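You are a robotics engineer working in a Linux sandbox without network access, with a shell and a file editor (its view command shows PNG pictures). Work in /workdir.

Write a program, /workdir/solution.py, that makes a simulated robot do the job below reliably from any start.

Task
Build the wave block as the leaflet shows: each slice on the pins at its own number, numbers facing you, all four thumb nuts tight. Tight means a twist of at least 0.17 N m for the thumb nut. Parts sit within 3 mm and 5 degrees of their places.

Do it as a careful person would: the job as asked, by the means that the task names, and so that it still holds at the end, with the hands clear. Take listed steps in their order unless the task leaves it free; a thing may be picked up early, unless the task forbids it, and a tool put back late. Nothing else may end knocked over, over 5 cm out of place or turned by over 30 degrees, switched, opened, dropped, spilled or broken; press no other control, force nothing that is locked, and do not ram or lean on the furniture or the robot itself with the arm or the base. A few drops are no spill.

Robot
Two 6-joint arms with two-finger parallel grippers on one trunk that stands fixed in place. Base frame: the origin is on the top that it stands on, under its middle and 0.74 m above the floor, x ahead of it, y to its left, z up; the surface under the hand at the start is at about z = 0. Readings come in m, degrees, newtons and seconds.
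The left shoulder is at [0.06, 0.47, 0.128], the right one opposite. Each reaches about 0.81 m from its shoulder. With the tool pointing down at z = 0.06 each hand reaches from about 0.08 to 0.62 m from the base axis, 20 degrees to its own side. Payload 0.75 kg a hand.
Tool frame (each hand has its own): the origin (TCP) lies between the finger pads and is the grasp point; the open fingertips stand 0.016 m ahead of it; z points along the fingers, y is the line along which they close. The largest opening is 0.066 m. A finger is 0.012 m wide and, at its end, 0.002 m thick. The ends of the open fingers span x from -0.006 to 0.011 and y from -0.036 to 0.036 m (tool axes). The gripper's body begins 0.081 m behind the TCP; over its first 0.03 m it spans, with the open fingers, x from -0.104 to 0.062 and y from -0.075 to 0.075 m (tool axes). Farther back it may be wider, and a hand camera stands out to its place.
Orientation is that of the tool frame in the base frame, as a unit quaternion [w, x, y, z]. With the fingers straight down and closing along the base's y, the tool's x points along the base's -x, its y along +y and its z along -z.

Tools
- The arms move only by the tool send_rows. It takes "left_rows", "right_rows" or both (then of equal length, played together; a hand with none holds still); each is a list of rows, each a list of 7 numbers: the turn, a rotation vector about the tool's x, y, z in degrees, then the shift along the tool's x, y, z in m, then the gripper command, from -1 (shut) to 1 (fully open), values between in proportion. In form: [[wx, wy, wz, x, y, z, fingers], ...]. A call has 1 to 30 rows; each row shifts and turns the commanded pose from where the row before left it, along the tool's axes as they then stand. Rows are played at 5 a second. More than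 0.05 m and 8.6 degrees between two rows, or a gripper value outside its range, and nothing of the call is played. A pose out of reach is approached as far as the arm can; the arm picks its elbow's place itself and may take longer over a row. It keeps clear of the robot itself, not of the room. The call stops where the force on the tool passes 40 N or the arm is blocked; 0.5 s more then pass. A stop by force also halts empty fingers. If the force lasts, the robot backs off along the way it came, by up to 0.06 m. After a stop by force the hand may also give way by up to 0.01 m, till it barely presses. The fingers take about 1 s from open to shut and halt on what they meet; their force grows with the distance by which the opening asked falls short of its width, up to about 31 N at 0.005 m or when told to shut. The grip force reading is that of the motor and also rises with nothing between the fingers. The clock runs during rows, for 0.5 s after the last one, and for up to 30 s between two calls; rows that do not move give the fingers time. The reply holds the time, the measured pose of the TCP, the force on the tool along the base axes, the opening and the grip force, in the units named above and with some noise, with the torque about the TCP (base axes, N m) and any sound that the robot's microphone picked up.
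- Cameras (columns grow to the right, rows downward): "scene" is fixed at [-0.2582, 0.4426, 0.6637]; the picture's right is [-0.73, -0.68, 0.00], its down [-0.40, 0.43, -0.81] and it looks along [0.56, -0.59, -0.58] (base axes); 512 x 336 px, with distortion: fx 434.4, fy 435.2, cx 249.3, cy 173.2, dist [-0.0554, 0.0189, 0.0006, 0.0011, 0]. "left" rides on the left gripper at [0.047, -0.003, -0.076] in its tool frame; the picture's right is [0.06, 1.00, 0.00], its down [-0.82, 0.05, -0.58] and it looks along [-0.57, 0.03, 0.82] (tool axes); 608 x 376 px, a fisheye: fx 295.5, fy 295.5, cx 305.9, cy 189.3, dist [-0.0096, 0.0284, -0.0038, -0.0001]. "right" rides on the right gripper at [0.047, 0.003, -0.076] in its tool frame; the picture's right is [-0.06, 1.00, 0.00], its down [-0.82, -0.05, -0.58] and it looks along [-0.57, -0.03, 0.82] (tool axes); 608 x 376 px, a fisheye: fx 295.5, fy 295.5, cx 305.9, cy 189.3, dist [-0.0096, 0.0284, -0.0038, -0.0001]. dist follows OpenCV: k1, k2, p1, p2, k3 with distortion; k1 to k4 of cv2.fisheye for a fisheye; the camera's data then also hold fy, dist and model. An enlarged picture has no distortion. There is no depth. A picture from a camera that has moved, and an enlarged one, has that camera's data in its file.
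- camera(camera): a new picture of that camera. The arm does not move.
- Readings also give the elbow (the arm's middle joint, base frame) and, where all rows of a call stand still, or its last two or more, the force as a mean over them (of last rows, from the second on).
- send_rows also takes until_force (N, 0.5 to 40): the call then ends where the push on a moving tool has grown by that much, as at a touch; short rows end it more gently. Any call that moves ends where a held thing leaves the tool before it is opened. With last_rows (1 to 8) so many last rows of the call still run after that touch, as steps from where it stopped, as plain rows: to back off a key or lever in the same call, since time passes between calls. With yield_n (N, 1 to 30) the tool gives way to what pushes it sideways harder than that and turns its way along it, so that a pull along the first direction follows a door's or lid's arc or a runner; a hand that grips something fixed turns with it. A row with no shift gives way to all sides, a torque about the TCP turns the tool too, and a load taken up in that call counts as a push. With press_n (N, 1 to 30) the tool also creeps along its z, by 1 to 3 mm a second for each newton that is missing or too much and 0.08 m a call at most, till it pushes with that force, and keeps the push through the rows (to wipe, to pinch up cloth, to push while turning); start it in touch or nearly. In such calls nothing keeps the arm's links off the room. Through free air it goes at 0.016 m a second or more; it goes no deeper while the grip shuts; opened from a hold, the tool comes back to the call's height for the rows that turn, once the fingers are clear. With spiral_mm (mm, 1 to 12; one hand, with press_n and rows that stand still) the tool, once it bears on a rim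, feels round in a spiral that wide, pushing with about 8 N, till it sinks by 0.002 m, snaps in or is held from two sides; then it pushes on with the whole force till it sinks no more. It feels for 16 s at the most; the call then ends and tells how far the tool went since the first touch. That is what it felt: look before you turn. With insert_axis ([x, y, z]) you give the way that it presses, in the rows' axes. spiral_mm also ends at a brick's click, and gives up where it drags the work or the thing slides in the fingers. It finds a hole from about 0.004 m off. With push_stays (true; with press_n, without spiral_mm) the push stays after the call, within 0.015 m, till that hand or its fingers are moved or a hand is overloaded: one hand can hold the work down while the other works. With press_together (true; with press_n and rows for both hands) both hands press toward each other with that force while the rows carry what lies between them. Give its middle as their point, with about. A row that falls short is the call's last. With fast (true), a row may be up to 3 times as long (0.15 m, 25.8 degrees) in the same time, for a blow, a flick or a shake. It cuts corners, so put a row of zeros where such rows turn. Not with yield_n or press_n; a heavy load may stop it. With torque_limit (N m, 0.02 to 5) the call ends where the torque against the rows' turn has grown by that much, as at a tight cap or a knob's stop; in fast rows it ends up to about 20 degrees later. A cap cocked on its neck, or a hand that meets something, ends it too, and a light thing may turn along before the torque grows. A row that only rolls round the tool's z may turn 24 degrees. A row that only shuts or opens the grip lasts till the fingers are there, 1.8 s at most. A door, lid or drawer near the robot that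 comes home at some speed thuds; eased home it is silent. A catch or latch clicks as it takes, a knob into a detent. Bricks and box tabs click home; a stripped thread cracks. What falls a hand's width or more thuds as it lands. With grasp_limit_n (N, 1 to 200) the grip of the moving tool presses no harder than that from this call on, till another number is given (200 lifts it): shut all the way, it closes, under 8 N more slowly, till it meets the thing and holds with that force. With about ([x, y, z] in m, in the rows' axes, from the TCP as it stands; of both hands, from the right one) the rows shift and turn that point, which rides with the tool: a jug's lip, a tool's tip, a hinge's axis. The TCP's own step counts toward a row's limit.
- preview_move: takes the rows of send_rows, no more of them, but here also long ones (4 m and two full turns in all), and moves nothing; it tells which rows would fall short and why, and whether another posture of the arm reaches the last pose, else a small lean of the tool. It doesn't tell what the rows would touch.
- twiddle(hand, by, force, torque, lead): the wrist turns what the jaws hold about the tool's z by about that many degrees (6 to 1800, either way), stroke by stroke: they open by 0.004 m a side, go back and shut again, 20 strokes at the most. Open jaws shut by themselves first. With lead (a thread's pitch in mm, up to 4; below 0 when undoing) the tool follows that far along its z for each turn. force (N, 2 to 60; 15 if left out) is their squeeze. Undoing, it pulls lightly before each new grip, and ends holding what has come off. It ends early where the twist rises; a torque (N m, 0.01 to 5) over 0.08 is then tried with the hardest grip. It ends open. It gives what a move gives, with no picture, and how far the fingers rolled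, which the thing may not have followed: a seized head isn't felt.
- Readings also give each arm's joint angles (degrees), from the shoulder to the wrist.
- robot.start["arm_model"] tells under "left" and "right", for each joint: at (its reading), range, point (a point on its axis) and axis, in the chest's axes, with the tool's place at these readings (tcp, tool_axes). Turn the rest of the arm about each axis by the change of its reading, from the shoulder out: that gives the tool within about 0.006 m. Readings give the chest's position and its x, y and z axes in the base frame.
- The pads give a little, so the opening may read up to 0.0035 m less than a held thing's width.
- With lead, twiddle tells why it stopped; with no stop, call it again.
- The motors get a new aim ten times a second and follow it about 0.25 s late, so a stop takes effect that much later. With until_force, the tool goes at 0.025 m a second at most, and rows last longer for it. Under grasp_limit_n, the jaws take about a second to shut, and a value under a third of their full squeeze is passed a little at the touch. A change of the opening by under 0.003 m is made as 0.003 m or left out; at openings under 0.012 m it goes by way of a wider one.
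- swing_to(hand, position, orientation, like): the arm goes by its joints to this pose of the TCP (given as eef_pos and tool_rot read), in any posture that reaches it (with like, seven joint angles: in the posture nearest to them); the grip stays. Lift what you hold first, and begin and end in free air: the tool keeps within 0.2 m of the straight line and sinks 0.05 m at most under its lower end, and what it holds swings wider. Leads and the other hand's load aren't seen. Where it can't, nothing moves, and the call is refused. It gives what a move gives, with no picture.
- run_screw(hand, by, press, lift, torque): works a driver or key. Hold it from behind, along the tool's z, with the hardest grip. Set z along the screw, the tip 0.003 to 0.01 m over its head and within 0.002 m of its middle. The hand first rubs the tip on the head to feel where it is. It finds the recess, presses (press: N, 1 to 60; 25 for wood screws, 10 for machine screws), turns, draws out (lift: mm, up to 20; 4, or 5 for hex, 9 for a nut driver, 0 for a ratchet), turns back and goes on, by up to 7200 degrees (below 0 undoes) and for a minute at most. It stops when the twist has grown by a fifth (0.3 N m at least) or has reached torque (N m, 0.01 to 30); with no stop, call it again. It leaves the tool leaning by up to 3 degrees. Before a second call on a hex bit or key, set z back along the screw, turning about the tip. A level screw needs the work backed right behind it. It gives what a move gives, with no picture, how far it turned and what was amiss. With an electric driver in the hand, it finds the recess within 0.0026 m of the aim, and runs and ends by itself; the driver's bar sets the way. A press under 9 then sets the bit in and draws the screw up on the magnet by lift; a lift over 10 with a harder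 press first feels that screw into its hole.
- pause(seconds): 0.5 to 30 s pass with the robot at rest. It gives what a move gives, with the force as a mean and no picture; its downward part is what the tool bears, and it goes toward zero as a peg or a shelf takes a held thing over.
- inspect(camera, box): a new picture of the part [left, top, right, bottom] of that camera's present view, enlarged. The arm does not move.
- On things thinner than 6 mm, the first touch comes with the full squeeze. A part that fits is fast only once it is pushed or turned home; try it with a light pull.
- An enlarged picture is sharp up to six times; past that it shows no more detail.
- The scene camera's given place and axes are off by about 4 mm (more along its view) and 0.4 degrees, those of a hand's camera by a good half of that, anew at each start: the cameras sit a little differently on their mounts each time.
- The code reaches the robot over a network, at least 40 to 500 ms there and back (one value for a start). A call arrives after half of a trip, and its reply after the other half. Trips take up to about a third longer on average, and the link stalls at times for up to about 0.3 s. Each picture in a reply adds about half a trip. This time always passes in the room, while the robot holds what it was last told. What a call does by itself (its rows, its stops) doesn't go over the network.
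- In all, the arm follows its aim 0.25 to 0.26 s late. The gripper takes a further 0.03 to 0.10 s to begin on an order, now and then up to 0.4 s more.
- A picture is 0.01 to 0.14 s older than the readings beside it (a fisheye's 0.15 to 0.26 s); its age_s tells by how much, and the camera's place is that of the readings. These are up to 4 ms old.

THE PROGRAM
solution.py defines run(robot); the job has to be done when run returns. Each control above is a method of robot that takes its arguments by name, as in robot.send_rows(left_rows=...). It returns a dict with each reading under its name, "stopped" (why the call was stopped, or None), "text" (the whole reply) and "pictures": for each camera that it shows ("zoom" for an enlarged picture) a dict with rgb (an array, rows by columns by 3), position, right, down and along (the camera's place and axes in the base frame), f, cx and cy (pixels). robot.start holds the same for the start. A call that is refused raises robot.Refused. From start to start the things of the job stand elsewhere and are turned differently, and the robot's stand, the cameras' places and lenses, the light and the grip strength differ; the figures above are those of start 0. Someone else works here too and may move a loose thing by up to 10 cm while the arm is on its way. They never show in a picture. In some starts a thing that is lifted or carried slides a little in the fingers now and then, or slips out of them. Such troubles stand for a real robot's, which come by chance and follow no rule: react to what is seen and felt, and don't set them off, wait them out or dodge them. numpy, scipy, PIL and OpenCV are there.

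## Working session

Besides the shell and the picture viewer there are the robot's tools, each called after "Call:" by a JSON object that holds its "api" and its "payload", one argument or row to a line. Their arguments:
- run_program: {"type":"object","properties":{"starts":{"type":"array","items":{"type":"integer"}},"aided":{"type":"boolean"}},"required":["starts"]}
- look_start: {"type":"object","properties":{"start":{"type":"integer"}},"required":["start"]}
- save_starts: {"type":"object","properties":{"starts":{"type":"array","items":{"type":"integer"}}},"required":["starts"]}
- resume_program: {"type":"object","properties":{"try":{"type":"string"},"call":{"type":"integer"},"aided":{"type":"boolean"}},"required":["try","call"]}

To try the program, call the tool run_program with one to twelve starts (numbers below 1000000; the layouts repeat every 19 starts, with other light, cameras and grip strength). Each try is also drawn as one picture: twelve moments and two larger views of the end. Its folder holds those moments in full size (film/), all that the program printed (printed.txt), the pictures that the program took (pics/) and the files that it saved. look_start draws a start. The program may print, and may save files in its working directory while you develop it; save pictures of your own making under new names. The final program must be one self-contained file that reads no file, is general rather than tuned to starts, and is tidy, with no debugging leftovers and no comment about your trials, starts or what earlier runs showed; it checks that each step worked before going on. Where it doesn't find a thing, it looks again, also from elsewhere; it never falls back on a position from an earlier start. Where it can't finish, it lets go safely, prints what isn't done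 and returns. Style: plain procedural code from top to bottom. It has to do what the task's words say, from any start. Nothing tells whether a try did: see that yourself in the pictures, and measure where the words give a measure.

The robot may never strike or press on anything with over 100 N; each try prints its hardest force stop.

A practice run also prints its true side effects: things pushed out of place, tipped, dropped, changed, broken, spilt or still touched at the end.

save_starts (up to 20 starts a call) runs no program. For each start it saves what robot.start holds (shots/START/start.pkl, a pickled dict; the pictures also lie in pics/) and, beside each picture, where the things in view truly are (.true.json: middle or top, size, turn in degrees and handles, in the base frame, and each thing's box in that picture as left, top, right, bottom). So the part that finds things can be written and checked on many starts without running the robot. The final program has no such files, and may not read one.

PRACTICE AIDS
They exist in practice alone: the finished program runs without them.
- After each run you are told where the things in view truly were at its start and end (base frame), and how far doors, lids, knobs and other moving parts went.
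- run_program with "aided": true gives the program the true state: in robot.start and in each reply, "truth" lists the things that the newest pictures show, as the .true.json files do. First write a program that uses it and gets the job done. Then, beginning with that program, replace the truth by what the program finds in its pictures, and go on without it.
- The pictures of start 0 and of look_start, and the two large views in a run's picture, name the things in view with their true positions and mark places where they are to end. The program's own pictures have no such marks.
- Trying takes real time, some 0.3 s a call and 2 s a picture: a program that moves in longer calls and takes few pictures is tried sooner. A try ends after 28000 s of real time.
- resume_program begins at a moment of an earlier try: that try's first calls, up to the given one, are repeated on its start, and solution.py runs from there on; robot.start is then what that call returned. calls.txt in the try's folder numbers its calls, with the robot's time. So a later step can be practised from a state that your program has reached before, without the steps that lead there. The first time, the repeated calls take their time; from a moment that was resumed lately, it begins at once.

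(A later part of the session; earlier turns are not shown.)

```bash
cd /workdir; cat > ev.sh <<'E'
#!/bin/bash
for d in "$@"; do echo "== $d $(grep -c gripped $d/notes.txt) grips, $(grep -c spiral $d/notes.txt) spirals"; grep "left the tool\|LOST\|FAILED\|NOT PICKED\|no route\|short\|search_again\|missing\|force on\|blocked\|REFUSED\|Error\|found\|cost inf\|slide" $d/notes.txt | sed 's/; the commanded.*//; s/(the readings.*//; s/out of reach, approached as far as the arm can//' | cut -c1-${W:-150} | head -${N:-14}; done
E
chmod +x ev.sh; ./ev.sh runs/019_*
```

```text
== runs/019_start102 24 grips, 0 spirals
[56] found {'slice': 12, 'spacer': 2, 'bar': 2, 'nut': 4}
[56] missing {'slice': 0, 'spacer': 0, 'bar': 0, 'nut': 0} [[ 0.71  0.01]
[431] no route right [ 0.3  -0.34  0.11] [ 0.03 -0.15  0.06]
[431] NOT PICKED a nut False
[494] plan a nut [ 0.2  -0.37] cost inf
[692] plan a nut [ 0.2  -0.37] cost inf
[692] plan a nut [ 0.2  -0.37] cost inf
== runs/019_start103 29 grips, 2 spirals
[56] found {'slice': 12, 'spacer': 2, 'bar': 2, 'nut': 4}
[56] missing {'slice': 0, 'spacer': 0, 'bar': 0, 'nut': 0} [[ 0.25  0.36]
[389] stopped: stopped in row 7 (right hand): the arm was blocked (hand on the other arm)
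[389] NOT PICKED a bar False
[780] stopped: stopped in row 3 (right hand): the force on the tool passed its limit at 40 N 
== runs/019_start105 28 grips, 3 spirals
[56] found {'slice': 12, 'spacer': 2, 'bar': 2, 'nut': 4}
[56] missing {'slice': 0, 'spacer': 0, 'bar': 0, 'nut': 0} [[ 0.71  0.07]
[396] short left hand : row 19 (row 19: the arm would meet the other arm; short by 0.014 m and 0.0 degrees) right_eef_pos: [0.168, -0.0791, 0.0179] ri
[396] NOT PICKED a bar False
[399] stopped: stopped in row 8 (right hand): the arm was blocked (hand on the other arm)
[399] NOT PICKED a bar False
[400] short left hand : row 2 (row 2: the arm would meet the other arm; short by 0.008 m and 5.0 degrees) right_eef_pos: [0.1678, -0.0968, 0.0892] rig
[400] NOT PICKED a bar False
[413] short left hand : row 21 (row 21: the arm would meet the other arm; short by 0.026 m and 0.0 degrees) right_eef_pos: [0.1272, -0.1218, 0.0174] r
[413] NOT PICKED a bar False
[416] stopped: stopped in row 10 (right hand): the force on the tool passed its limit at 40 N 
[416] NOT PICKED a bar False
[417] short left hand : row 2 (row 2: the arm would meet the other arm; short by 0.009 m and 6.0 degrees) right_eef_pos: [0.1128, -0.1502, 0.0876] rig
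[417] NOT PICKED a bar False
== runs/019_start107 27 grips, 1 spirals
[56] found {'slice': 12, 'spacer': 2, 'bar': 2, 'nut': 4}
[56] missing {'slice': 0, 'spacer': 0, 'bar': 0, 'nut': 0} [[ 0.71  0.06]
== runs/019_start108 48 grips, 26 spirals
[56] found {'slice': 12, 'spacer': 2, 'bar': 2, 'nut': 4}
[56] missing {'slice': 0, 'spacer': 0, 'bar': 0, 'nut': 0} [[ 0.26  0.36]
[87] FAILED slice 2 [(0.0428, [0.271, -0.065, 0.129])]
[432] NOT PICKED a bar True
[434] search_again [0.51 0.08] 1 [('a bar', [0.465, 0.052], 0.94)]
[450] NOT PICKED a bar True
[453] search_again [0.46 0.06] 1 []
[467] NOT PICKED a bar True
[470] search_again [0.47 0.06] 1 []
[484] NOT PICKED a bar True
[487] search_again [0.47 0.07] 1 []
[516] NOT PICKED a bar True
[519] search_again [0.38 0.  ] 1 [('a bar', [0.367, 0.033], 0.63)]
[546] FAILED a bar [(0.0133, [0.309, 0.006, 0.074]), (0.0054, [0.3, -0.3, 0.068])]
== runs/019_start109 30 grips, 3 spirals
[56] found {'slice': 12, 'spacer': 2, 'bar': 2, 'nut': 4}
[56] missing {'slice': 0, 'spacer': 0, 'bar': 0, 'nut': 0} [[ 0.25  0.36]
[435] short left hand : row 18 (row 18: the arm would meet the other arm; short by 0.019 m and 0.0 degrees) right_eef_pos: [0.1617, -0.0399, 0.0238] r
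[435] NOT PICKED a bar False
[438] stopped: stopped in row 7 (right hand): the arm was blocked (hand on the other arm)
[438] NOT PICKED a bar False
[453] short left hand : row 18 (row 18: the arm would meet the other arm; short by 0.019 m and 0.0 degrees) right_eef_pos: [0.1638, 0.036, 0.0242] rig
[453] NOT PICKED a bar False
[456] stopped: stopped in row 7 (right hand): the force on the tool passed its limit at 40 N 
[456] NOT PICKED a bar False
[472] short left hand : row 19 (row 19: the arm would meet the other arm; short by 0.013 m and 0.0 degrees) right_eef_pos: [0.1626, -0.0809, 0.024] ri
[472] NOT PICKED a bar False
[475] stopped: stopped in row 8 (right hand): the arm was blocked (hand on the other arm)
[475] NOT PICKED a bar False
== runs/019_start110 27 grips, 1 spirals
[56] found {'slice': 12, 'spacer': 2, 'bar': 2, 'nut': 4}
[56] missing {'slice': 0, 'spacer': 0, 'bar': 0, 'nut': 0} [[ 0.26  0.36]
== runs/019_start111 44 grips, 10 spirals
[56] found {'slice': 12, 'spacer': 2, 'bar': 2, 'nut': 4}
[56] missing {'slice': 0, 'spacer': 0, 'bar': 0, 'nut': 0} [[ 0.26  0.36]
[416] short left hand : row 20 (row 20: the arm would meet the other arm; short by 0.007 m and 0.0 degrees) right_eef_pos: [0.1199, -0.1196, 0.0171] r
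[416] NOT PICKED a bar False
[419] stopped: stopped in row 10 (right hand): the force on the tool passed its limit at 40 N 
[419] NOT PICKED a bar False
[432] short left hand : row 14 (row 14: the arm would meet the other arm; short by 0.006 m and 1.0 degrees) right_eef_pos: [0.3599, -0.0015, 0.0175] r
[432] NOT PICKED a bar False
[435] stopped: stopped in row 7 (right hand): the force on the tool passed its limit at 40 N 
[435] NOT PICKED a bar False
[436] short left hand : row 2 (row 2: the arm would meet the other arm; short by 0.007 m and 5.0 degrees) right_eef_pos: [0.3584, -0.0134, 0.0843] rig
[436] NOT PICKED a bar False
[466] FAILED a bar [(0.0139, [0.234, 0.008, 0.087]), (0.0139, [0.237, -0.297, 0.086])]
[520] NOT PICKED a bar True
== runs/019_start112 26 grips, 2 spirals
[56] found {'slice': 12, 'spacer': 2, 'bar': 2, 'nut': 4}
[56] missing {'slice': 0, 'spacer': 0, 'bar': 0, 'nut': 0} [[ 0.25  0.36]
[424] NOT PICKED a nut True
[432] search_again [0.2  0.06] 4 [('a nut', [0.138, 0.025], 0.75)]
== runs/019_start96 30 grips, 1 spirals
[56] found {'slice': 12, 'spacer': 2, 'bar': 2, 'nut': 4}
[56] missing {'slice': 0, 'spacer': 0, 'bar': 0, 'nut': 0} [[ 0.25  0.36]
== runs/019_start97 33 grips, 3 spirals
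[56] found {'slice': 11, 'spacer': 2, 'bar': 2, 'nut': 4}
[56] missing {'slice': 1, 'spacer': 0, 'bar': 0, 'nut': 0} [[ 0.26  0.36]
[64] search_again [0.26 0.36] 4 [('slice 7', [0.392, 0.257], 0.64)]
[207] stopped: stopped in row 4 (left hand): the force on the tool passed its limit at 56 N 
[207] NOT PICKED slice 7 False
[210] NOT PICKED slice 7 True
[219] search_again [0.39 0.26] 4 [('slice 7', [0.383, 0.258], 0.82)]
[392] stopped: stopped in row 7 (left hand): the held thing left the tool
[392] FAILED a spacer [(0.0, [0.471, 0.033, 0.164])]
[395] LOST a spacer [0.47 0.   0.14] [0] 0
[398] search_again [0.47 0.  ] 1 []
[441] stopped: stopped in row 5 (right hand): the held thing left the tool
[441] FAILED a bar [(0.0137, [0.353, 0.018, 0.086]), (0.0, [0.36, -0.284, 0.092])]
[445] LOST a bar [ 0.36 -0.13  0.07] [0, 0] 0
== runs/019_start98 33 grips, 0 spirals
[56] found {'slice': 12, 'spacer': 2, 'bar': 2, 'nut': 4}
[56] missing {'slice': 0, 'spacer': 0, 'bar': 0, 'nut': 0} [[ 0.71  0.06]
[401] short left hand : row 16 (row 16: the arm would meet the other arm; short by 0.02 m and 5.0 degrees) right_eef_pos: [0.1598, -0.0049, 0.0211] ri
[401] NOT PICKED a bar False
[402] short left hand : row 1 (row 1: the arm would meet the other arm; short by 0.025 m and 5.0 degrees) right_eef_pos: [0.1597, -0.0054, 0.0203] rig
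[402] NOT PICKED a bar False
[403] short left hand : row 1 (row 1: the arm would meet the other arm; short by 0.035 m and 6.0 degrees) right_eef_pos: [0.1593, -0.0056, 0.0195] rig
[403] NOT PICKED a bar False
[416] short left hand : row 13 (row 13: the arm would meet the other arm; short by 0.029 m and 6.0 degrees) right_eef_pos: [0.1578, 0.0344, 0.0194] ri
[416] NOT PICKED a bar False
[417] short left hand : row 1 (row 1: the arm would meet the other arm; short by 0.019 m and 6.0 degrees) right_eef_pos: [0.1576, 0.034, 0.0187] right
[417] NOT PICKED a bar False
[418] short left hand : row 1 (row 1: the arm would meet the other arm; short by 0.043 m and 8.0 degrees) right_eef_pos: [0.1572, 0.0337, 0.018] right
[418] NOT PICKED a bar False
```

```bash
cd /workdir; ls; wc -l src/*; cat src/00_head.py src/05_constants.py src/10_geometry.py src/20_shapes.py
```

```text
an1.py
an2.py
an3.py
base0.py
build.py
cal1.pkl
cal1.py
cal2.py
cal3.pkl
cal3.py
cal4.py
cal5.py
dev.py
dev0.py
devlog.py
digits.pkl
ev.sh
geo1.py
geo2.pkl
geo2.py
geo3.py
geo4.py
geo5.py
geo6.py
geo7.py
mont.py
o1.txt
o2.txt
pics
probeB.pkl
runs
shots
solution.py
src
src_old1
src_old2
st1.py
start0
sub.py
t1.py
t10.py
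t11.py
t12.py
t13.py
t14.py
t15.py
t16.py
t17.py
t18.py
t19.py
t2.py
t20.py
t21.py
t22.py
t23.py
t24.py
t25.py
t26.py
t27.py
t28.py
t29.py
t3.py
t30.py
t31.py
t32.py
t33.py
t34.py
t35.py
t36.py
t37.py
t38.py
t39.py
t4.py
t40.py
t41.py
t5.py
t6.py
t7.py
t8.py
t9.py
v
x1.py
x2.py
x3.py
x4.py
x5.py
x6.py
x7.py
x8.py
x9.py
     8 src/00_head.py
    93 src/05_constants.py
   128 src/10_geometry.py
   209 src/20_shapes.py
    92 src/30_fit.py
   195 src/40_arm.py
   178 src/45_room.py
   152 src/50_camera.py
   257 src/60_find.py
   295 src/70_plan.py
   284 src/75_handle.py
   124 src/80_nuts.py
    58 src/85_recover.py
   116 src/89_job.py
  2189 total
import math

import cv2
import numpy as np
from scipy.optimize import least_squares, linear_sum_assignment
from scipy.spatial import ConvexHull, cKDTree
from scipy.spatial.transform import Rotation

# The kit (m).
WAVE = np.array([64.3, 72.8, 77.0, 75.8, 70.5, 63.2, 56.9, 54.8, 58.1, 66.0, 76.1, 85.3, 90.6]) / 1000
SLICE_HALF_THICKNESS, SLICE_HALF_FOOT, SLICE_HALF_BODY = 0.009, 0.039, 0.022
FOOT_HEIGHT = 0.0147
SLICE_HOLE_RADIUS, STUD_HOLE_RADIUS = 0.0034, 0.0036
SPACER_HALF_WIDTH, SPACER_HALF_LENGTH = 0.0109, 0.0409
BAR_HALF_WIDTH, BAR_HALF_LENGTH = 0.007, 0.163
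NUT_HEIGHT, NUT_RADIUS, NUT_FACE_RADIUS, NUT_HOLE_RADIUS, NUT_COLLAR = 0.016, 0.012, 0.011, 0.0033, 0.005
PLATE_HEIGHT, PLATE_HALF_LENGTH, PLATE_FRONT, PLATE_BACK = 0.0138, 0.1836, -0.0619, 0.0487
STRIP_HALF_LENGTH, STRIP_FRONT, STRIP_BACK = 0.120, -0.059, -0.043
PIN_PITCH, ROW_HALF_SPACING, STUD_X = 0.019, 0.0305, 0.150
PIN_HEIGHT, STUD_HEIGHT = 0.0119, 0.038
PIN_PROFILE = [(0.00295, 0.0), (0.00295, 0.0102), (0.00175, PIN_HEIGHT)]
STUD_PROFILE = [(0.003, 0.0), (0.003, 0.037), (0.002, STUD_HEIGHT)]
LEAFLET_HALF_WIDTH, LEAFLET_TOP, LEAFLET_DEPTH = 0.211, (0.125, 0.272), 0.16
KIT = {"slice": 12, "spacer": 2, "bar": 2, "nut": 4}

# How high over its seat each kind of part meets its pins or studs (m).
ENTRY = {"slice": PIN_HEIGHT, "spacer": STUD_HEIGHT, "bar": STUD_HEIGHT - FOOT_HEIGHT, "nut": STUD_HEIGHT - 2 * FOOT_HEIGHT}

# The printed figures as strokes (mm), and how warm the white, grey and blue slices look beside the table.
FIGURES = {
    "0": [[(0, 5.5), (2.3, 4), (3.1, 0), (2.3, -4), (0, -5.5), (-2.3, -4), (-3.1, 0), (-2.3, 4), (0, 5.5)]],
    "1": [[(-3, 3.3), (0.3, 5.4), (0.3, -5.4)], [(-3.1, -5.4), (3.4, -5.4)]],
    "2": [[(-3, 3), (-2, 5), (0, 5.5), (2.2, 4.8), (3, 3), (2, 0.6), (-1.5, -2.4), (-3.2, -5.4), (3.5, -5.4)]],
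    "3": [[(-3, 3.4), (-1.8, 5.1), (0, 5.5), (2.3, 4.7), (2.8, 2.8), (1.6, 0.7), (-0.7, 0.1), (1.6, -0.3),
           (3.2, -2.6), (2.3, -4.8), (0, -5.5), (-2.2, -4.8), (-3.3, -3)]],
    "4": [[(2, -5.6), (2, 5.4), (1, 5.4), (-3.8, -2.6), (4, -2.6)]],
    "5": [[(3, 5.4), (-2.5, 5.4), (-2.9, 0), (0, 1.2), (2.4, 0.3), (3.3, -2), (2.3, -4.7), (0, -5.5),
           (-2.2, -4.8), (-3.2, -3.2)]],
    "6": [[(2.8, 4), (1.5, 5.3), (0, 5.5), (-2.2, 4), (-3.1, 0), (-2.3, -4.2), (0, -5.5), (2.3, -4.6), (3.2, -2),
           (2.3, 0.4), (0.2, 1.2), (-2.8, -0.5)]],
    "7": [[(-3.4, 5.4), (3.2, 5.4), (0.2, 0), (-1, -5.6)]],
    "8": [[(0, 0.3), (-2.3, 1.3), (-2.8, 3.2), (-1.8, 5.1), (1.8, 5.1), (2.8, 3.2), (2.3, 1.3), (0, 0.3), (-2.6, -0.8),
           (-3.2, -2.8), (-2, -5.1), (2, -5.1), (3.2, -2.8), (2.6, -0.8), (0, 0.3)]],
    "9": [[(-2.8, -4), (-1.5, -5.3), (0, -5.5), (2.2, -4), (3.1, 0), (2.3, 4.2), (0, 5.5), (-2.3, 4.6), (-3.2, 2),
           (-2.3, -0.4), (-0.2, -1.2), (2.8, 0.5)]],
}
SLICE_WARMTH = {1: 0.33, 2: 0.09, 0: -0.28}

# The hand (m, tool frame; a finger's y counts outward from its pad).
HANDS = ("left", "right")
FULL_GAP = 0.066
FINGER_EDGES = np.array([[8.35, 0.47, 18.46], [-1.6, 0.09, 17.5], [16.2, 18.0, -21.2], [-20.5, 5.3, -34.2]]) / 1000
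FINGER_SECTIONS = np.array([[-2.5, 9, 0, 2.5, 18], [-10, 13, 1.8, 11, -2], [-17, 18, 3.7, 18.5, -21],
                            [-27, 31, 6.5, 26, -46], [-27, 31, 7.5, 26, -56], [-22, 24, 8, 26, -68]]) / 1000
HAND_BOXES = np.array([[-22, 24, -75, 75, -94, -68], [20, 62, -16, 16, -98, -72],
                       [-104, -25, -26, 26, -138, -90], [-32, 32, -32, 32, -230, -90]]) / 1000
PAD = np.array([0.003, 0.0, 0.012])
CAMERA_PLACE, PICTURE_SIZE = np.array([0.047, 0.0, -0.076]), (608, 376)

# The arm (m and degrees), with the joints of both arms counted the same way round.
UPPER_ARM, FOREARM, WRIST_TO_TCP, STRAIGHT_ELBOW = np.array([0.05955, 0.0, 0.3]), 0.3, 0.2, 12.0
JOINT_LOW = np.array([-120.0, -95.0, 16.0, -95.0, 14.0, -170.0])
JOINT_HIGH = np.array([120.0, 66.0, 166.0, 95.0, 122.0, 170.0])
JOINT_FRICTION = np.array([0.16, 0.4, 0.4, 0.16, 0.17, 0.16])
FRICTION_PER_LEVER, SAG_PER_LEVER = np.array([0, 1.9, 0, 0, 0, 0]), np.array([0, 3.9, 1.0, 0, 0, 0])
TRUNK_PROFILE = [(0.062, 0.0), (0.062, 0.8)]
BASE_PROFILES = [(0.1, 0.0), (0.122, 0.045), (0.122, 0.092)], [(0.074, 0.0), (0.074, 0.18)]
ROW_SHIFT, ROW_TURN, ROWS_PER_CALL = 0.048, 8.4, 30
DOWN = np.diag([-1.0, 1.0, -1.0])

# The top on which the work lies (m).
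WORK_AREA, MAP_CELL, CLUTTER_CELL = (0.02, 0.74, -0.62, 0.46), 0.002, 0.004
HOME, TRAVEL_ROOM, TRAVEL_HEIGHT = np.array([0.26, 0.0, 0.27]), 0.016, 0.105

# How far a hand may draw back along its fingers before it rises (m).
BACKS = (0.0, 0.03, 0.06)

# Points of the table that each hand looks at first (m), with the camera's yaw and lean (degrees).
SURVEY = {
    "right": [(0.27, -0.17, 0, 10), (0.23, -0.1, 20, 0), (0.3, -0.04, 90, 0), (0.28, -0.16, 90, 15),
              (0.3, -0.28, 100, 10), (0.17, -0.25, 75, 10), (0.4, -0.15, 0, 5), (0.52, -0.13, 10, -20),
              (0.55, -0.42, 0, -15), (0.44, -0.45, 0, 5), (0.33, -0.44, 0, 10), (0.25, -0.47, 0, 22),
              (0.35, -0.53, -90, 5), (0.35, -0.41, -90, 10), (0.33, -0.27, -80, 25)],
    "left": [(0.28, -0.09, -35, -12), (0.22, 0.02, -5, 5), (0.28, -0.13, -90, -20), (0.29, 0.0, -90, 0),
             (0.15, 0.08, -60, 10), (0.33, 0.1, -100, 10), (0.38, 0.22, -90, 10), (0.3, 0.16, 0, 12),
             (0.42, 0.12, 0, 5), (0.54, 0.15, 0, -18), (0.38, 0.34, -20, 10), (0.36, 0.1, 60, 25)],
}

# How far each finger stands off a part before it is taken and after it is seated (m), and what a regrasp costs.
PICK_SLACK, TIGHT_SLACK, SEAT_SLACK, REGRASP_COST = 0.007, 0.004, 0.003, 3.0

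# The share of a thing's edges that a picture has to show for it to count as seen, and under which it is gone.
SEEN, GONE = 0.42, 0.25



# Turning a nut: the TCP's height over the bar and the fingers' opening (m), and the strokes to choose from (degrees).
NUT_TOOL_HEIGHT, NUT_GAP, STROKES = 0.023, 0.031, (135, 90, 45)

# Twists as they are read, with the wrist's friction (N m): a nut that has come down, is tight, and needs no more.
SNUG, TIGHT, FIRM = 0.14, 0.21, 0.30
# ---------------------------------------------------------------- poses and lenses

def frame(position=(0, 0, 0), rotation=None):
    pose = np.eye(4)
    pose[:3, 3] = position
    if rotation is not None:
        pose[:3, :3] = rotation
    return pose


def turn(axis, degrees):
    c, s = math.cos(math.radians(degrees)), math.sin(math.radians(degrees))
    if axis == "x":
        return np.array([[1, 0, 0], [0, c, -s], [0, s, c]])
    if axis == "y":
        return np.array([[c, 0, s], [0, 1, 0], [-s, 0, c]])
    return np.array([[c, -s, 0], [s, c, 0], [0, 0, 1]])


def upright(x, y, z, yaw):
    return frame((x, y, z), turn("z", yaw))


def raised(pose, height):
    return frame((0, 0, height)) @ pose


def inverse(pose):
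    back = pose[:3, :3].T
    return frame(-back @ pose[:3, 3], back)


def carry(pose, points):
    return np.asarray(points) @ pose[:3, :3].T + pose[:3, 3]


def rotation_of(vector):
    return cv2.Rodrigues(np.asarray(vector, float))[0]


def vector_of(rotation):
    return Rotation.from_matrix(rotation).as_rotvec()


def pose_of(step):
    """The pose given by a shift (m) and a rotation vector (radians)."""
    return frame(step[:3], rotation_of(step[3:]))


def step_of(pose):
    return np.concatenate([pose[:3, 3], vector_of(pose[:3, :3])])


def spread(shift_mm, turn_degrees):
    """Six standard deviations in m and radians; each argument is one number or three."""
    return np.concatenate([np.ones(3) * shift_mm / 1000, np.radians(np.ones(3) * turn_degrees)])


def yaw_of(pose):
    return math.degrees(math.atan2(pose[1, 0], pose[0, 0]))


def levelled(pose):
    return upright(*pose[:2, 3], 0, yaw_of(pose))


def tilt_of(pose):
    return math.degrees(math.acos(np.clip(pose[2, 2], -1, 1)))


def apart(first, second):
    """Distance (m) and angle (degrees) between two poses."""
    step = step_of(inverse(first) @ second)
    return np.linalg.norm(step[:3]), math.degrees(np.linalg.norm(step[3:]))


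def unit(vectors):
    vectors = np.asarray(vectors, float)
    return vectors / (np.linalg.norm(vectors, axis=-1, keepdims=True) + 1e-12)


def lens_pixels(lens, points):
    """Pixels of points that are given in the camera's own frame."""
    x, y, z = points[..., 0], points[..., 1], points[..., 2]
    if lens.get("model") == "fisheye":
        radius = np.hypot(x, y) + 1e-12
        angle = np.arctan2(radius, z)
        k, square = lens["dist"], np.minimum(angle * angle, 2.5)
        scale = angle * (1 + square * (k[0] + square * (k[1] + square * (k[2] + square * k[3])))) / radius
    else:
        scale = 1 / np.maximum(z, 1e-4)
    return np.stack([lens["f"] * x * scale + lens["cx"],
                     lens.get("fy", lens["f"]) * y * scale + lens["cy"]], -1)


def lens_rays(lens, pixels):
    a = (pixels[..., 0] - lens["cx"]) / lens["f"]
    b = (pixels[..., 1] - lens["cy"]) / lens.get("fy", lens["f"])
    if lens.get("model") != "fisheye":
        return unit(np.stack([a, b, np.ones_like(a)], -1))
    bent = np.hypot(a, b) + 1e-12
    angle, k = bent, lens["dist"]
    for _ in range(6):
        square = angle * angle
        angle = bent / (1 + square * (k[0] + square * (k[1] + square * (k[2] + square * k[3]))))
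    return np.stack([a * np.sin(angle) / bent, b * np.sin(angle) / bent, np.cos(angle)], -1)


def pixels_of(view, points):
    return lens_pixels(view["lens"], (points - view["pose"][:3, 3]) @ view["pose"][:3, :3])


def ground_points(view, pixels, height):
    """Where the rays through these pixels meet a level plane."""
    rays = lens_rays(view["lens"], np.asarray(pixels, float)) @ view["pose"][:3, :3].T
    eye = view["pose"][:3, 3]
    return eye + rays * ((height - eye[2]) / np.minimum(rays[..., 2], -1e-3))[..., None]


def sample(image, pixels, nearest=False):
    """The image's values at an array of pixels of any shape; 0 outside."""
    flat = np.clip(pixels.reshape(-1, 2), -50, 5000).astype(np.float32)
    count = len(flat)
    flat = np.pad(flat, ((0, -count % 256 if count else 256), (0, 0))).reshape(-1, 256, 2)
    values = cv2.remap(image, flat, None, cv2.INTER_NEAREST if nearest else cv2.INTER_LINEAR)
    return values.reshape((-1,) + image.shape[2:])[:count].reshape(pixels.shape[:-1] + image.shape[2:])


# ---------------------------------------------------------------- shapes of the parts

def empty_shape():
    return {"points": np.zeros((0, 3)), "tangents": np.zeros((0, 3)), "solids": [], "rounds": []}


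def add_line(shape, start, end, gap=0.003):
    start, end = np.array(start, float), np.array(end, float)
    length = np.linalg.norm(end - start)
    count = int(np.clip(round(length / gap), 3, 36))
    share = (0.0012 + (length - 0.0024) * (np.arange(count) + 0.5) / count) / length
    shape["points"] = np.vstack([shape["points"], start + share[:, None] * (end - start)])
    shape["tangents"] = np.vstack([shape["tangents"], np.tile((end - start) / length, (count, 1))])


def add_loop(shape, corners):
    for index, corner in enumerate(corners):
        add_line(shape, corner, corners[index - 1])


def circle(x, y, z, radius, count):
    angles = np.arange(count) * 2 * np.pi / count
    return np.stack([x + radius * np.cos(angles), y + radius * np.sin(angles), np.full(count, z)], 1)


def add_ring(shape, x, y, z, radius, count=14):
    shape["points"] = np.vstack([shape["points"], circle(x, y, z, radius, count)])
    shape["tangents"] = np.vstack([shape["tangents"], np.cross([0, 0, 1], circle(0, 0, 0, 1, count))])


def solid_of(corners):
    """A convex body as its corners and its faces' planes."""
    corners = np.array(corners, float)
    return {"corners": corners, "planes": np.unique(np.round(ConvexHull(corners).equations, 7), axis=0)}


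def rectangle(x0, x1, y0, y1, z):
    return [(x0, y0, z), (x1, y0, z), (x1, y1, z), (x0, y1, z)]


def box(x0, x1, y0, y1, z0, z1):
    return solid_of(rectangle(x0, x1, y0, y1, z0) + rectangle(x0, x1, y0, y1, z1))


def add_block(shape, half_x, half_y, height):
    low, high = (rectangle(-half_x, half_x, -half_y, half_y, z) for z in (0, height))
    add_loop(shape, low)
    add_loop(shape, high)
    for below, above in zip(low, high):
        add_line(shape, below, above)
    shape["solids"].append(solid_of(low + high))


def add_round(shape, x, y, profile):
    """A turned body on an upright axis; profile lists (radius, height) from the bottom up."""
    shape["rounds"].append((x, y, np.array(profile)))
    shape["solids"].append(solid_of(np.vstack([circle(x, y, z, r, 10) for r, z in profile])))


def slice_shape(number):
    """Origin under the middle; x points to the next higher number, the numbered end is at -y."""
    shape = empty_shape()
    x, foot, body = SLICE_HALF_THICKNESS, SLICE_HALF_FOOT, SLICE_HALF_BODY
    tops = {-1: WAVE[number - 1], 1: WAVE[number]}
    add_loop(shape, rectangle(-x, x, -foot, foot, 0))
    for end in (-1, 1):
        add_loop(shape, rectangle(-x, x, end * body, end * foot, FOOT_HEIGHT))
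        add_ring(shape, 0, end * ROW_HALF_SPACING, FOOT_HEIGHT, SLICE_HOLE_RADIUS)
        for side in (-1, 1):
            add_line(shape, (side * x, end * foot, 0), (side * x, end * foot, FOOT_HEIGHT))
            add_line(shape, (side * x, end * body, FOOT_HEIGHT), (side * x, end * body, tops[side]))
    top = [(side * x, end * body, tops[side]) for side, end in ((-1, -1), (1, -1), (1, 1), (-1, 1))]
    add_loop(shape, top)
    shape["solids"] = [box(-x, x, -foot, foot, 0, FOOT_HEIGHT), solid_of(rectangle(-x, x, -body, body, 0) + top)]
    return shape


def drilled_shape(half_x, half_y, hole_y):
    """A spacer or a bar: origin under the middle, the two holes along y."""
    shape = empty_shape()
    add_block(shape, half_x, half_y, FOOT_HEIGHT)
    for end in (-1, 1):
        add_ring(shape, 0, end * hole_y, FOOT_HEIGHT, STUD_HOLE_RADIUS)
    return shape


def pin_x(number):
    return (number - 6.5) * PIN_PITCH


def plate_shape():
    """Origin on the table under the pins' middle, with the axes of a slice that sits on it."""
    shape = empty_shape()
    outline = rectangle(-PLATE_HALF_LENGTH, PLATE_HALF_LENGTH, PLATE_FRONT, PLATE_BACK, PLATE_HEIGHT)
    add_loop(shape, outline)
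    add_loop(shape, rectangle(-STRIP_HALF_LENGTH, STRIP_HALF_LENGTH, STRIP_FRONT, STRIP_BACK, PLATE_HEIGHT))
    shape["solids"].append(box(-PLATE_HALF_LENGTH, PLATE_HALF_LENGTH, PLATE_FRONT, PLATE_BACK, 0, PLATE_HEIGHT))
    for y in (-ROW_HALF_SPACING, ROW_HALF_SPACING):
        for number in range(1, 13):
            add_round(shape, pin_x(number), y, [(r, PLATE_HEIGHT + z) for r, z in PIN_PROFILE])
        for x in (-STUD_X, STUD_X):
            add_round(shape, x, y, [(r, PLATE_HEIGHT + z) for r, z in STUD_PROFILE])
    return shape


def nut_shape():
    shape = empty_shape()
    add_ring(shape, 0, 0, NUT_HEIGHT, NUT_HOLE_RADIUS, 20)
    add_ring(shape, 0, 0, NUT_HEIGHT, NUT_FACE_RADIUS, 32)
    add_round(shape, 0, 0, [(NUT_RADIUS, NUT_COLLAR), (NUT_RADIUS, NUT_HEIGHT - 0.001)])
    shape["solids"].append(solid_of(np.vstack([circle(0, 0, z, 0.008, 8) for z in (0, NUT_COLLAR)])))
    return shape


def leaflet_shape():
    """Origin under the middle of the leaning sheet's lower edge, with y pointing away from the reader."""
    shape = empty_shape()
    half = LEAFLET_HALF_WIDTH
    sheet = [(-half, 0, 0), (half, 0, 0), (half, *LEAFLET_TOP), (-half, *LEAFLET_TOP)]
    add_loop(shape, sheet)
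    shape["solids"].append(solid_of(sheet + [(-half, LEAFLET_DEPTH, 0), (half, LEAFLET_DEPTH, 0)]))
    return shape


def kit_shapes():
    shapes = {number: slice_shape(number) for number in range(1, 13)}
    low = shapes[1]["points"][:, 2] < WAVE.min() - 0.003
    shapes["slice"] = dict(shapes[7], points=shapes[1]["points"][low], tangents=shapes[1]["tangents"][low])
    shapes["spacer"] = drilled_shape(SPACER_HALF_WIDTH, SPACER_HALF_LENGTH, ROW_HALF_SPACING)
    shapes["bar"] = drilled_shape(BAR_HALF_WIDTH, BAR_HALF_LENGTH, STUD_X)
    shapes["nut"] = nut_shape()
    for shape in shapes.values():
        shape["skin"] = skin_of(shape["solids"], 0.008)
    return {**shapes, "plate": plate_shape(), "leaflet": leaflet_shape()}


def finger_solids(gap):
    solids = []
    for side in (-1, 1):
        rings = [rectangle(x0, x1, side * (gap / 2 + y0), side * (gap / 2 + y1), z)
                 for x0, x1, y0, y1, z in FINGER_SECTIONS]
        solids += [solid_of(sum(rings[:3], [])), solid_of(sum(rings[2:], []))]
    return solids


def finger_shape(gap):
    """The fingers' edges that stand out in the hand's own camera."""
    shape = empty_shape()
    for side in (-1, 1):
        near_tip, far_tip, near_root, far_root = (FINGER_EDGES + [0, gap / 2, 0]) * [1, side, 1]
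        add_line(shape, near_tip, far_tip, 0.001)
        add_line(shape, near_tip, near_root, 0.002)
        add_line(shape, far_tip, far_root, 0.003)
    return shape


def shape_about(shape, origin):
    """The same shape with its origin at this point."""
    return {"points": shape["points"] - origin, "tangents": shape["tangents"],
            "solids": [solid_of(solid["corners"] - origin) for solid in shape["solids"]],
            "rounds": [(x - origin[0], y - origin[1], profile - [0, origin[2]]) for x, y, profile in shape["rounds"]]}


def outline_points(shape, eye):
    """Points and tangents of a shape's edges and of its round bodies' rims as seen from eye."""
    points, tangents = [shape["points"]], [shape["tangents"]]
    for x, y, profile in shape["rounds"]:
        sight = unit(np.array([x, y, profile[:, 1].mean()]) - eye)
        across = unit(np.cross(sight, [1e-4, 0, 1]))
        count = 10 if profile[:, 0].max() < 0.005 else 24
        flat = circle(0, 0, 0, 1, count * 2)[1::2]
        outward = flat[:, :1] * across + flat[:, 1:2] * np.cross(sight, across)
        level = np.linalg.norm(outward[:, :2], axis=1)
        rim = profile[np.argmax(level[:, None] * profile[:, 0] + outward[:, 2:] * profile[:, 1], axis=1)]
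        points.append(np.column_stack([(x, y) + unit(outward[:, :2]) * rim[:, :1], rim[:, 1]]))
        tangents.append(np.cross(sight, outward))
        if abs(sight[2]) < 0.99:
            (radius, low), (_, high) = profile[:2]
            heights = np.linspace(low, high, max(4, int((high - low) / 0.003) + 2))[1:-1]
            for side in (-1, 1):
                points.append(np.array([x, y, 0]) + side * radius * across + heights[:, None] * [0, 0, 1])
                tangents.append(np.tile([0.0, 0.0, 1.0], (len(heights), 1)))
    return np.vstack(points), np.vstack(tangents)


def hidden(points, eye, bodies, swell=0.0):
    """Which points are covered by the bodies, a list of (solids, pose), grown by swell."""
    covered = np.zeros(len(points), bool)
    for solids, pose in bodies:
        back = inverse(pose)
        start, origin = carry(back, points), carry(back, eye)
        way = origin - start
        length = np.einsum("ij,ij->i", way, way)
        for solid in solids:
            middle = solid["corners"].mean(0)
            reach = np.linalg.norm(solid["corners"] - middle, axis=1).max() + 2 * max(swell, 0)
            share = np.clip(np.einsum("ij,ij->i", middle - start, way) / length, 0, 1)
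            near = np.nonzero(np.linalg.norm(start + share[:, None] * way - middle, axis=1) < reach)[0]
            if len(near) == 0:
                continue
            height = start[near] @ solid["planes"][:, :3].T + solid["planes"][:, 3] - swell
            rate = way[near] @ solid["planes"][:, :3].T
            crossing = -height / np.where(np.abs(rate) < 1e-12, 1e-12, rate)
            enter = np.where(rate <= -1e-12, crossing, 0).max(1)
            leave = np.where(rate > -1e-12, crossing, 1).min(1)
            covered[near] |= np.maximum(enter, 0) < np.minimum(leave, 1)
    return covered
```

```bash
cd /workdir; cat src/30_fit.py src/40_arm.py
```

```text
# ---------------------------------------------------------------- fitting shapes to pictures

def make_view(picture, pose):
    lens = {key: picture[key] for key in ("f", "fy", "cx", "cy", "dist", "model") if key in picture}
    image = cv2.GaussianBlur(np.asarray(picture["rgb"], np.float32), (0, 0), 0.7)
    rows, columns = np.indices(image.shape[:2])
    clear = np.zeros(image.shape[:2], np.uint8)
    clear[3:-3, 3:-3] = 1
    if lens.get("model") == "fisheye":
        clear[np.hypot(columns - lens["cx"], rows - lens["cy"]) > 1.08 * lens["f"]] = 0
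    return {"lens": lens, "image": image, "clear": clear, "pose": pose}


def visible_edges(view, shape, pose, blockers):
    """The shape's edge points that the view can see: own-frame points, pixels and pixel normals."""
    eye = view["pose"][:3, 3]
    points, tangents = outline_points(shape, carry(inverse(pose), eye))
    placed = carry(pose, points)
    pixels = pixels_of(view, placed)
    keep = sample(view["clear"], pixels, True) > 0
    keep[keep] = ~hidden(placed[keep], eye, [(shape["solids"], pose)], -0.00015)
    keep[keep] = ~hidden(placed[keep], eye, blockers, -0.00015)
    points, pixels = points[keep], pixels[keep]
    along = pixels_of(view, carry(pose, points + tangents[keep] * 1e-4)) - pixels
    span = np.linalg.norm(along, axis=1) * np.linalg.norm(placed[keep] - eye, axis=1) / view["lens"]["f"]
    keep = span > 0.15e-4
    return points[keep], pixels[keep], unit(along[keep]) @ np.array([[0.0, 1.0], [-1.0, 0.0]])


def edge_profiles(view, pixels, normals, reach):
    """Offsets along the normals and the contrast of an edge at each of them."""
    offsets = np.arange(-math.ceil(reach * 2) - 2, math.ceil(reach * 2) + 3) * 0.5
    line = pixels[:, None] + offsets[:, None] * normals[:, None]
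    aside = (normals @ np.array([[0.0, 1.0], [-1.0, 0.0]]))[:, None]
    colours = sum(sample(view["image"], line + shift * aside) for shift in (-0.8, 0.8)) / 2
    change = np.linalg.norm(colours[:, 2:] - colours[:, :-2], axis=2)
    return offsets[1:-1], change, colours[:, 1:-1].mean(2)


def find_edges(view, pixels, normals, reach):
    """For each pixel, the offset to the likeliest edge within reach, and how clear it is (0 to 1)."""
    offsets, change, brightness = edge_profiles(view, pixels, normals, reach)
    inner = change[:, 1:-1]
    peak = (inner >= change[:, :-2]) & (inner > change[:, 2:])
    clarity = np.clip((inner - 1.5) / (0.07 * brightness[:, 1:-1] + 2.5), 0, None)
    clarity = peak * clarity / (1 + clarity)
    best = np.argmax(clarity ** 2 * np.exp(-(offsets[1:-1] / reach) ** 2), axis=1)
    index = np.arange(len(pixels))
    before, top, after = change[index, best], change[index, best + 1], change[index, best + 2]
    fine = np.clip((after - before) / (2 * (2 * top - before - after) + 1e-9), -0.5, 0.5)
    return offsets[best + 1] + 0.5 * fine, clarity[index, best]


def edge_slopes(view, points, normals, pose):
    """How the edge points move along their normals for a small step of the pose in its own frame."""
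    placed = carry(pose, points)
    pixels = pixels_of(view, placed)
    slopes = np.stack([np.sum((pixels_of(view, placed + 1e-5 * pose[:3, axis]) - pixels) * normals, 1)
                       for axis in range(3)], 1) / 1e-5
    return np.hstack([slopes, np.cross(points, slopes)])


def fit_pose(views, shape, guess, sigma, blockers=(), reaches=(6, 4, 2.5, 1.5, 1.5), start=None):
    """Fit a shape's edges to the views, with sigma as the doubt about the guess in its own frame.

    Returns the pose, the share of edge points that met an edge, their count and the fit's weight.
    """
    pose = guess if start is None else start
    weight, support, count = np.zeros((6, 6)), 0.0, 0
    for reach in reaches:
        slopes, offsets, clarity = [], [], []
        for view in views:
            points, pixels, normals = visible_edges(view, shape, pose, blockers)
            scale = view["lens"]["f"] / 300
            offset, clear = find_edges(view, pixels, normals, reach * scale ** 0.8)
            slopes.append(edge_slopes(view, points, normals, pose) / scale ** 0.5)
            offsets.append(offset / scale ** 0.5)
            clarity.append(clear)
        slopes, offsets, clarity = np.vstack(slopes), np.concatenate(offsets), np.concatenate(clarity)
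        count = len(offsets)
        if count < 8:
            return {"pose": pose, "support": 0.0, "count": count, "weight": np.zeros((6, 6))}
        drift, step = step_of(inverse(guess) @ pose), np.zeros(6)
        for width in np.array([0.8, 0.5, 0.35, 0.3]) * reach:
            trust = clarity ** 2 / (1 + ((offsets - slopes @ step) / width) ** 2) ** 2 / (0.35 * reach) ** 2
            weight = slopes.T @ (slopes * trust[:, None])
            step = np.linalg.solve(weight + np.diag(sigma ** -2.0), slopes.T @ (trust * offsets) - drift / sigma ** 2)
        pose = pose @ pose_of(step)
        support = float(np.mean(np.minimum(clarity * 2, 1) * np.exp(-((offsets - slopes @ step) / 0.9) ** 2)))
    return {"pose": pose, "support": support, "count": count, "weight": weight}



# ---------------------------------------------------------------- the arms

def pointing(yaw, lean=0.0, side=0.0):
    """Tool axes: straight down with the camera looking along yaw, then leant back and to the side."""
    return turn("z", yaw) @ turn("y", lean) @ turn("x", side) @ DOWN


def arm_points(arm, joints):
    """Elbow, wrist and the tool's pose for these joint angles."""
    rotation = turn("z", joints[0]) @ turn("y", joints[1])
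    elbow = arm["shoulder"] + rotation @ UPPER_ARM
    rotation = rotation @ turn("y", joints[2])
    wrist = elbow + rotation[:, 2] * FOREARM
    rotation = rotation @ turn("z", joints[3]) @ turn("y", joints[4]) @ turn("z", joints[5])
    return elbow, wrist, frame(wrist + rotation[:, 2] * WRIST_TO_TCP, rotation)


def solve_joints(arm, pose):
    """Joint angles with the elbow up that put the tool there, or as near as the arm's length lets it."""
    x, y, z = pose[:3, 3] - pose[:3, 2] * WRIST_TO_TCP - arm["shoulder"]
    upper, crook = math.hypot(UPPER_ARM[0], UPPER_ARM[2]), math.atan2(UPPER_ARM[0], UPPER_ARM[2])
    span = min(max(math.sqrt(x * x + y * y + z * z), 0.02), upper + FOREARM - 1e-6)
    swing = math.degrees(math.atan2(y, x))
    rise = math.acos((upper ** 2 + span ** 2 - FOREARM ** 2) / (2 * upper * span))
    shoulder = math.degrees(math.atan2(math.hypot(x, y), z) - rise - crook)
    elbow = math.degrees(math.acos((span ** 2 - upper ** 2 - FOREARM ** 2) / (2 * upper * FOREARM)) + crook)
    rest = (turn("z", swing) @ turn("y", shoulder + elbow)).T @ pose[:3, :3]
    wrist = math.atan2(rest[1, 2], rest[0, 2]), math.acos(min(1.0, rest[2, 2])), math.atan2(rest[2, 1], -rest[2, 0])
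    return np.array([swing, shoulder, elbow, *np.degrees(wrist)])


def tool_at(arm, joints):
    """Where the fingers truly are at these joint readings."""
    return arm_points(arm, joints + arm["offsets"])[2] @ arm["tweak"]


def joints_for(arm, pose, margin=0.0):
    """The joint readings at which the fingers truly are at this pose, or None out of reach."""
    true = solve_joints(arm, pose @ inverse(arm["tweak"]))
    joints = true - arm["offsets"]
    within = np.all(joints > JOINT_LOW + margin) and np.all(joints < JOINT_HIGH - margin)
    return joints if within and true[2] > STRAIGHT_ELBOW else None


def take_readings(job, reply):
    for hand, arm in job["arms"].items():
        w, x, y, z = reply[hand + "_tool_rot"]
        arm["read"] = frame(reply[hand + "_eef_pos"], Rotation.from_quat([x, y, z, w]).as_matrix())
        arm["joints"] = solve_joints(arm, arm["read"])
        arm["pose"] = tool_at(arm, arm["joints"])
        arm["gap"] = reply[hand + "_finger_gap"]
        arm["force"] = np.array(reply.get(hand + "_mean force", reply[hand + "_wrist_force"]))
        arm["torque"] = np.array(reply[hand + "_torque"])
        if arm["held"]:
            arm["held"]["pose"] = arm["pose"] @ arm["hold"]


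def new_arm(start, hand):
    chest = frame(start["chest position"], np.array(start["chest axes"]).T)
    return {"hand": hand, "shoulder": carry(chest, start["arm_model"][hand]["point"][1]),
            "offsets": np.zeros(6), "tweak": np.eye(4), "mount": np.eye(4), "bias": np.zeros(6),
            "heading": np.zeros(6), "aim known": True, "grip": 1.0, "held": None, "hold": None, "grasp": None,
            "sightings": [], "failures": []}


def aim_for(arm, joints):
    """The aim that brings the joints here: it leads them against their weight and the friction they meet."""
    elbow, wrist, tool = arm_points(arm, joints)
    upper, fore, hand = np.diff([arm["shoulder"], elbow, wrist, tool[:3, 3]], axis=0) @ turn("z", joints[0])[:, 0]
    levers = np.array([0, upper + 0.7 * fore + 0.15 * hand, fore + 0.2 * hand, 0, 0, 0])
    lead = arm["heading"] * (JOINT_FRICTION + FRICTION_PER_LEVER * np.abs(levers)) - SAG_PER_LEVER * levers
    return arm_points(arm, joints + lead + arm["bias"])[2]


def rows_between(start, end, grip, count):
    step = step_of(inverse(start) @ end) / count
    return [[*map(float, np.degrees(step[3:])), *map(float, rotation_of(step[3:] * index).T @ step[:3]), float(grip)]
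            for index in range(count)]


def aims_along(arm, path):
    aims = []
    for before, joints in zip([arm["joints"]] + path, path):
        arm["heading"] = np.clip((joints - before) / 0.1, -1, 1)
        aims.append(aim_for(arm, joints))
    return aims


def take_reply(job, reply, hands):
    """Keep a move's readings; returns why it stopped, or None."""
    take_readings(job, reply)
    for hand in hands:
        if reply["stopped"]:
            lose_aim(job["arms"][hand])
        elif hand + " hand out of reach" in reply["text"]:
            note('short', reply['text'][reply['text'].find(hand + " hand out of reach"):][:200].replace('\n',' '))
            job["arms"][hand]["aim known"] = False
    return reply["stopped"]


def play(job, paths, still=0, free=True, **options):
    """Lead each hand that has a path through its joint angles; returns why it stopped, or None."""
    arms = [job["arms"][hand] for hand in paths]
    rows = {arm["hand"]: [] for arm in arms}
    for aims in zip(*(aims_along(arm, paths[arm["hand"]]) for arm in arms)):
        sizes = [apart(arm["aim"], aim) for arm, aim in zip(arms, aims)]
        count = max(int(max(shift / ROW_SHIFT, angle / ROW_TURN)) + 1 for shift, angle in sizes)
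        for arm, aim in zip(arms, aims):
            rows[arm["hand"]] += rows_between(arm["aim"], aim, arm["grip"], count)
            arm["aim"] = aim
    for arm in arms:
        rows[arm["hand"]] += [[0.0] * 6 + [float(arm["grip"])]] * still
    for first in range(0, len(rows[arms[0]["hand"]]), ROWS_PER_CALL):
        batch = {hand + "_rows": part[first:first + ROWS_PER_CALL] for hand, part in rows.items()}
        stop = take_reply(job, job["robot"].send_rows(**batch, **options), paths)
        if stop:
            return stop
    for arm in arms if free else ():
        miss = paths[arm["hand"]][-1] - arm["joints"]
        if arm["aim known"] and np.abs(miss).max() < 3.0:
            arm["bias"] = np.clip(arm["bias"] + 0.5 * np.clip(miss, -1.0, 1.0), -3.0, 3.0)
        else:
            arm.update({"aim": aim_for(arm, arm["joints"]), "aim known": True})
    return None


def lose_aim(arm):
    """After a stop or a call that has led the hand by itself, its aim is only roughly known till its next free move."""
    arm.update({"heading": np.zeros(6), "aim known": False})
    arm["aim"] = aim_for(arm, arm["joints"])


def joint_line(arm, start, end, shift=0.04, angle=7.0):
    """Evenly spaced joint angles after start and up to end, about one row apart."""
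    poses = [arm_points(arm, start + (end - start) * share)[2] for share in np.linspace(0, 1, 7)]
    sizes = np.array([apart(first, second) for first, second in zip(poses, poses[1:])])
    count = int(6 * (sizes / [shift, angle]).max()) + 1
    return [start + (end - start) * (index + 1) / count for index in range(count)]


def blend(start, end, share):
    step = step_of(inverse(start) @ end)
    return start @ pose_of(step * share)


def straight_line(arm, start, end, count, margin=0.0):
    """Joint angles along a straight way of the tool, or None if the arm can't follow it."""
    path = [joints_for(arm, blend(start, end, (index + 1) / count), margin) for index in range(count)]
    if any(joints is None for joints in path):
        return None
    first = joints_for(arm, start, -4.0)
    return None if first is None or np.abs(np.diff([first] + path, axis=0)).max() > 60 else path


def glide(job, goals, pace=0.012, **options):
    """Move the hands straight to their goals, by about pace (m) a row; returns why they stopped, or None."""
    arms = [job["arms"][hand] for hand in goals]
    sizes = [apart(arm["pose"], goals[arm["hand"]]) for arm in arms]
    count = max(int(max(shift / pace, angle / 5.0)) + 1 for shift, angle in sizes)
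    paths = {arm["hand"]: straight_line(arm, arm["pose"], goals[arm["hand"]], count, -3.0) for arm in arms}
    if any(path is None for path in paths.values()):
        return "out of reach"
    return play(job, paths, **options)


def settle(job, goals, shift=0.0006, angle=0.4, tries=4):
    """Nudge the hands till the readings put them at their goals; returns whether they are."""
    for attempt in range(tries + 1):
        sizes = [apart(job["arms"][hand]["pose"], goal) for hand, goal in goals.items()]
        note('   settle', attempt, *[(job["arms"][hand]["pose"][:3,3]-goal[:3,3])*1000 for hand, goal in goals.items()], sizes[0][1])
        if all(size[0] < shift and size[1] < angle for size in sizes):
            return True
        if attempt == tries or glide(job, goals, still=1):
            return False


def grip_for(gap):
    return float(np.clip(2 * gap / FULL_GAP - 1, -1, 1))


def set_gap(job, hands, gap):
    """Open or shut the fingers where they are; a gap of 0 grips with the whole force."""
    for hand in hands:
        job["arms"][hand]["grip"] = grip_for(gap)
    take_reply(job, job["robot"].send_rows(**{hand + "_rows": [[0.0] * 6 + [grip_for(gap)]] for hand in hands}), hands)


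def roll(job, hand, degrees, gap, pace, **options):
    """Set the fingers, then roll the tool about its own axis by pace degrees a row; returns why it stopped, or None."""
    arm = job["arms"][hand]
    arm["grip"], count = grip_for(gap), int(abs(degrees) / pace - 1e-6) + 1
    arm["aim"] = arm["aim"] @ frame(rotation=turn("z", degrees))
    rows = [[0.0] * 6 + [arm["grip"]]] + [[0.0, 0.0, float(degrees / count), 0.0, 0.0, 0.0, arm["grip"]]] * count
    return take_reply(job, job["robot"].send_rows(**{hand + "_rows": rows}, **options), [hand])
```

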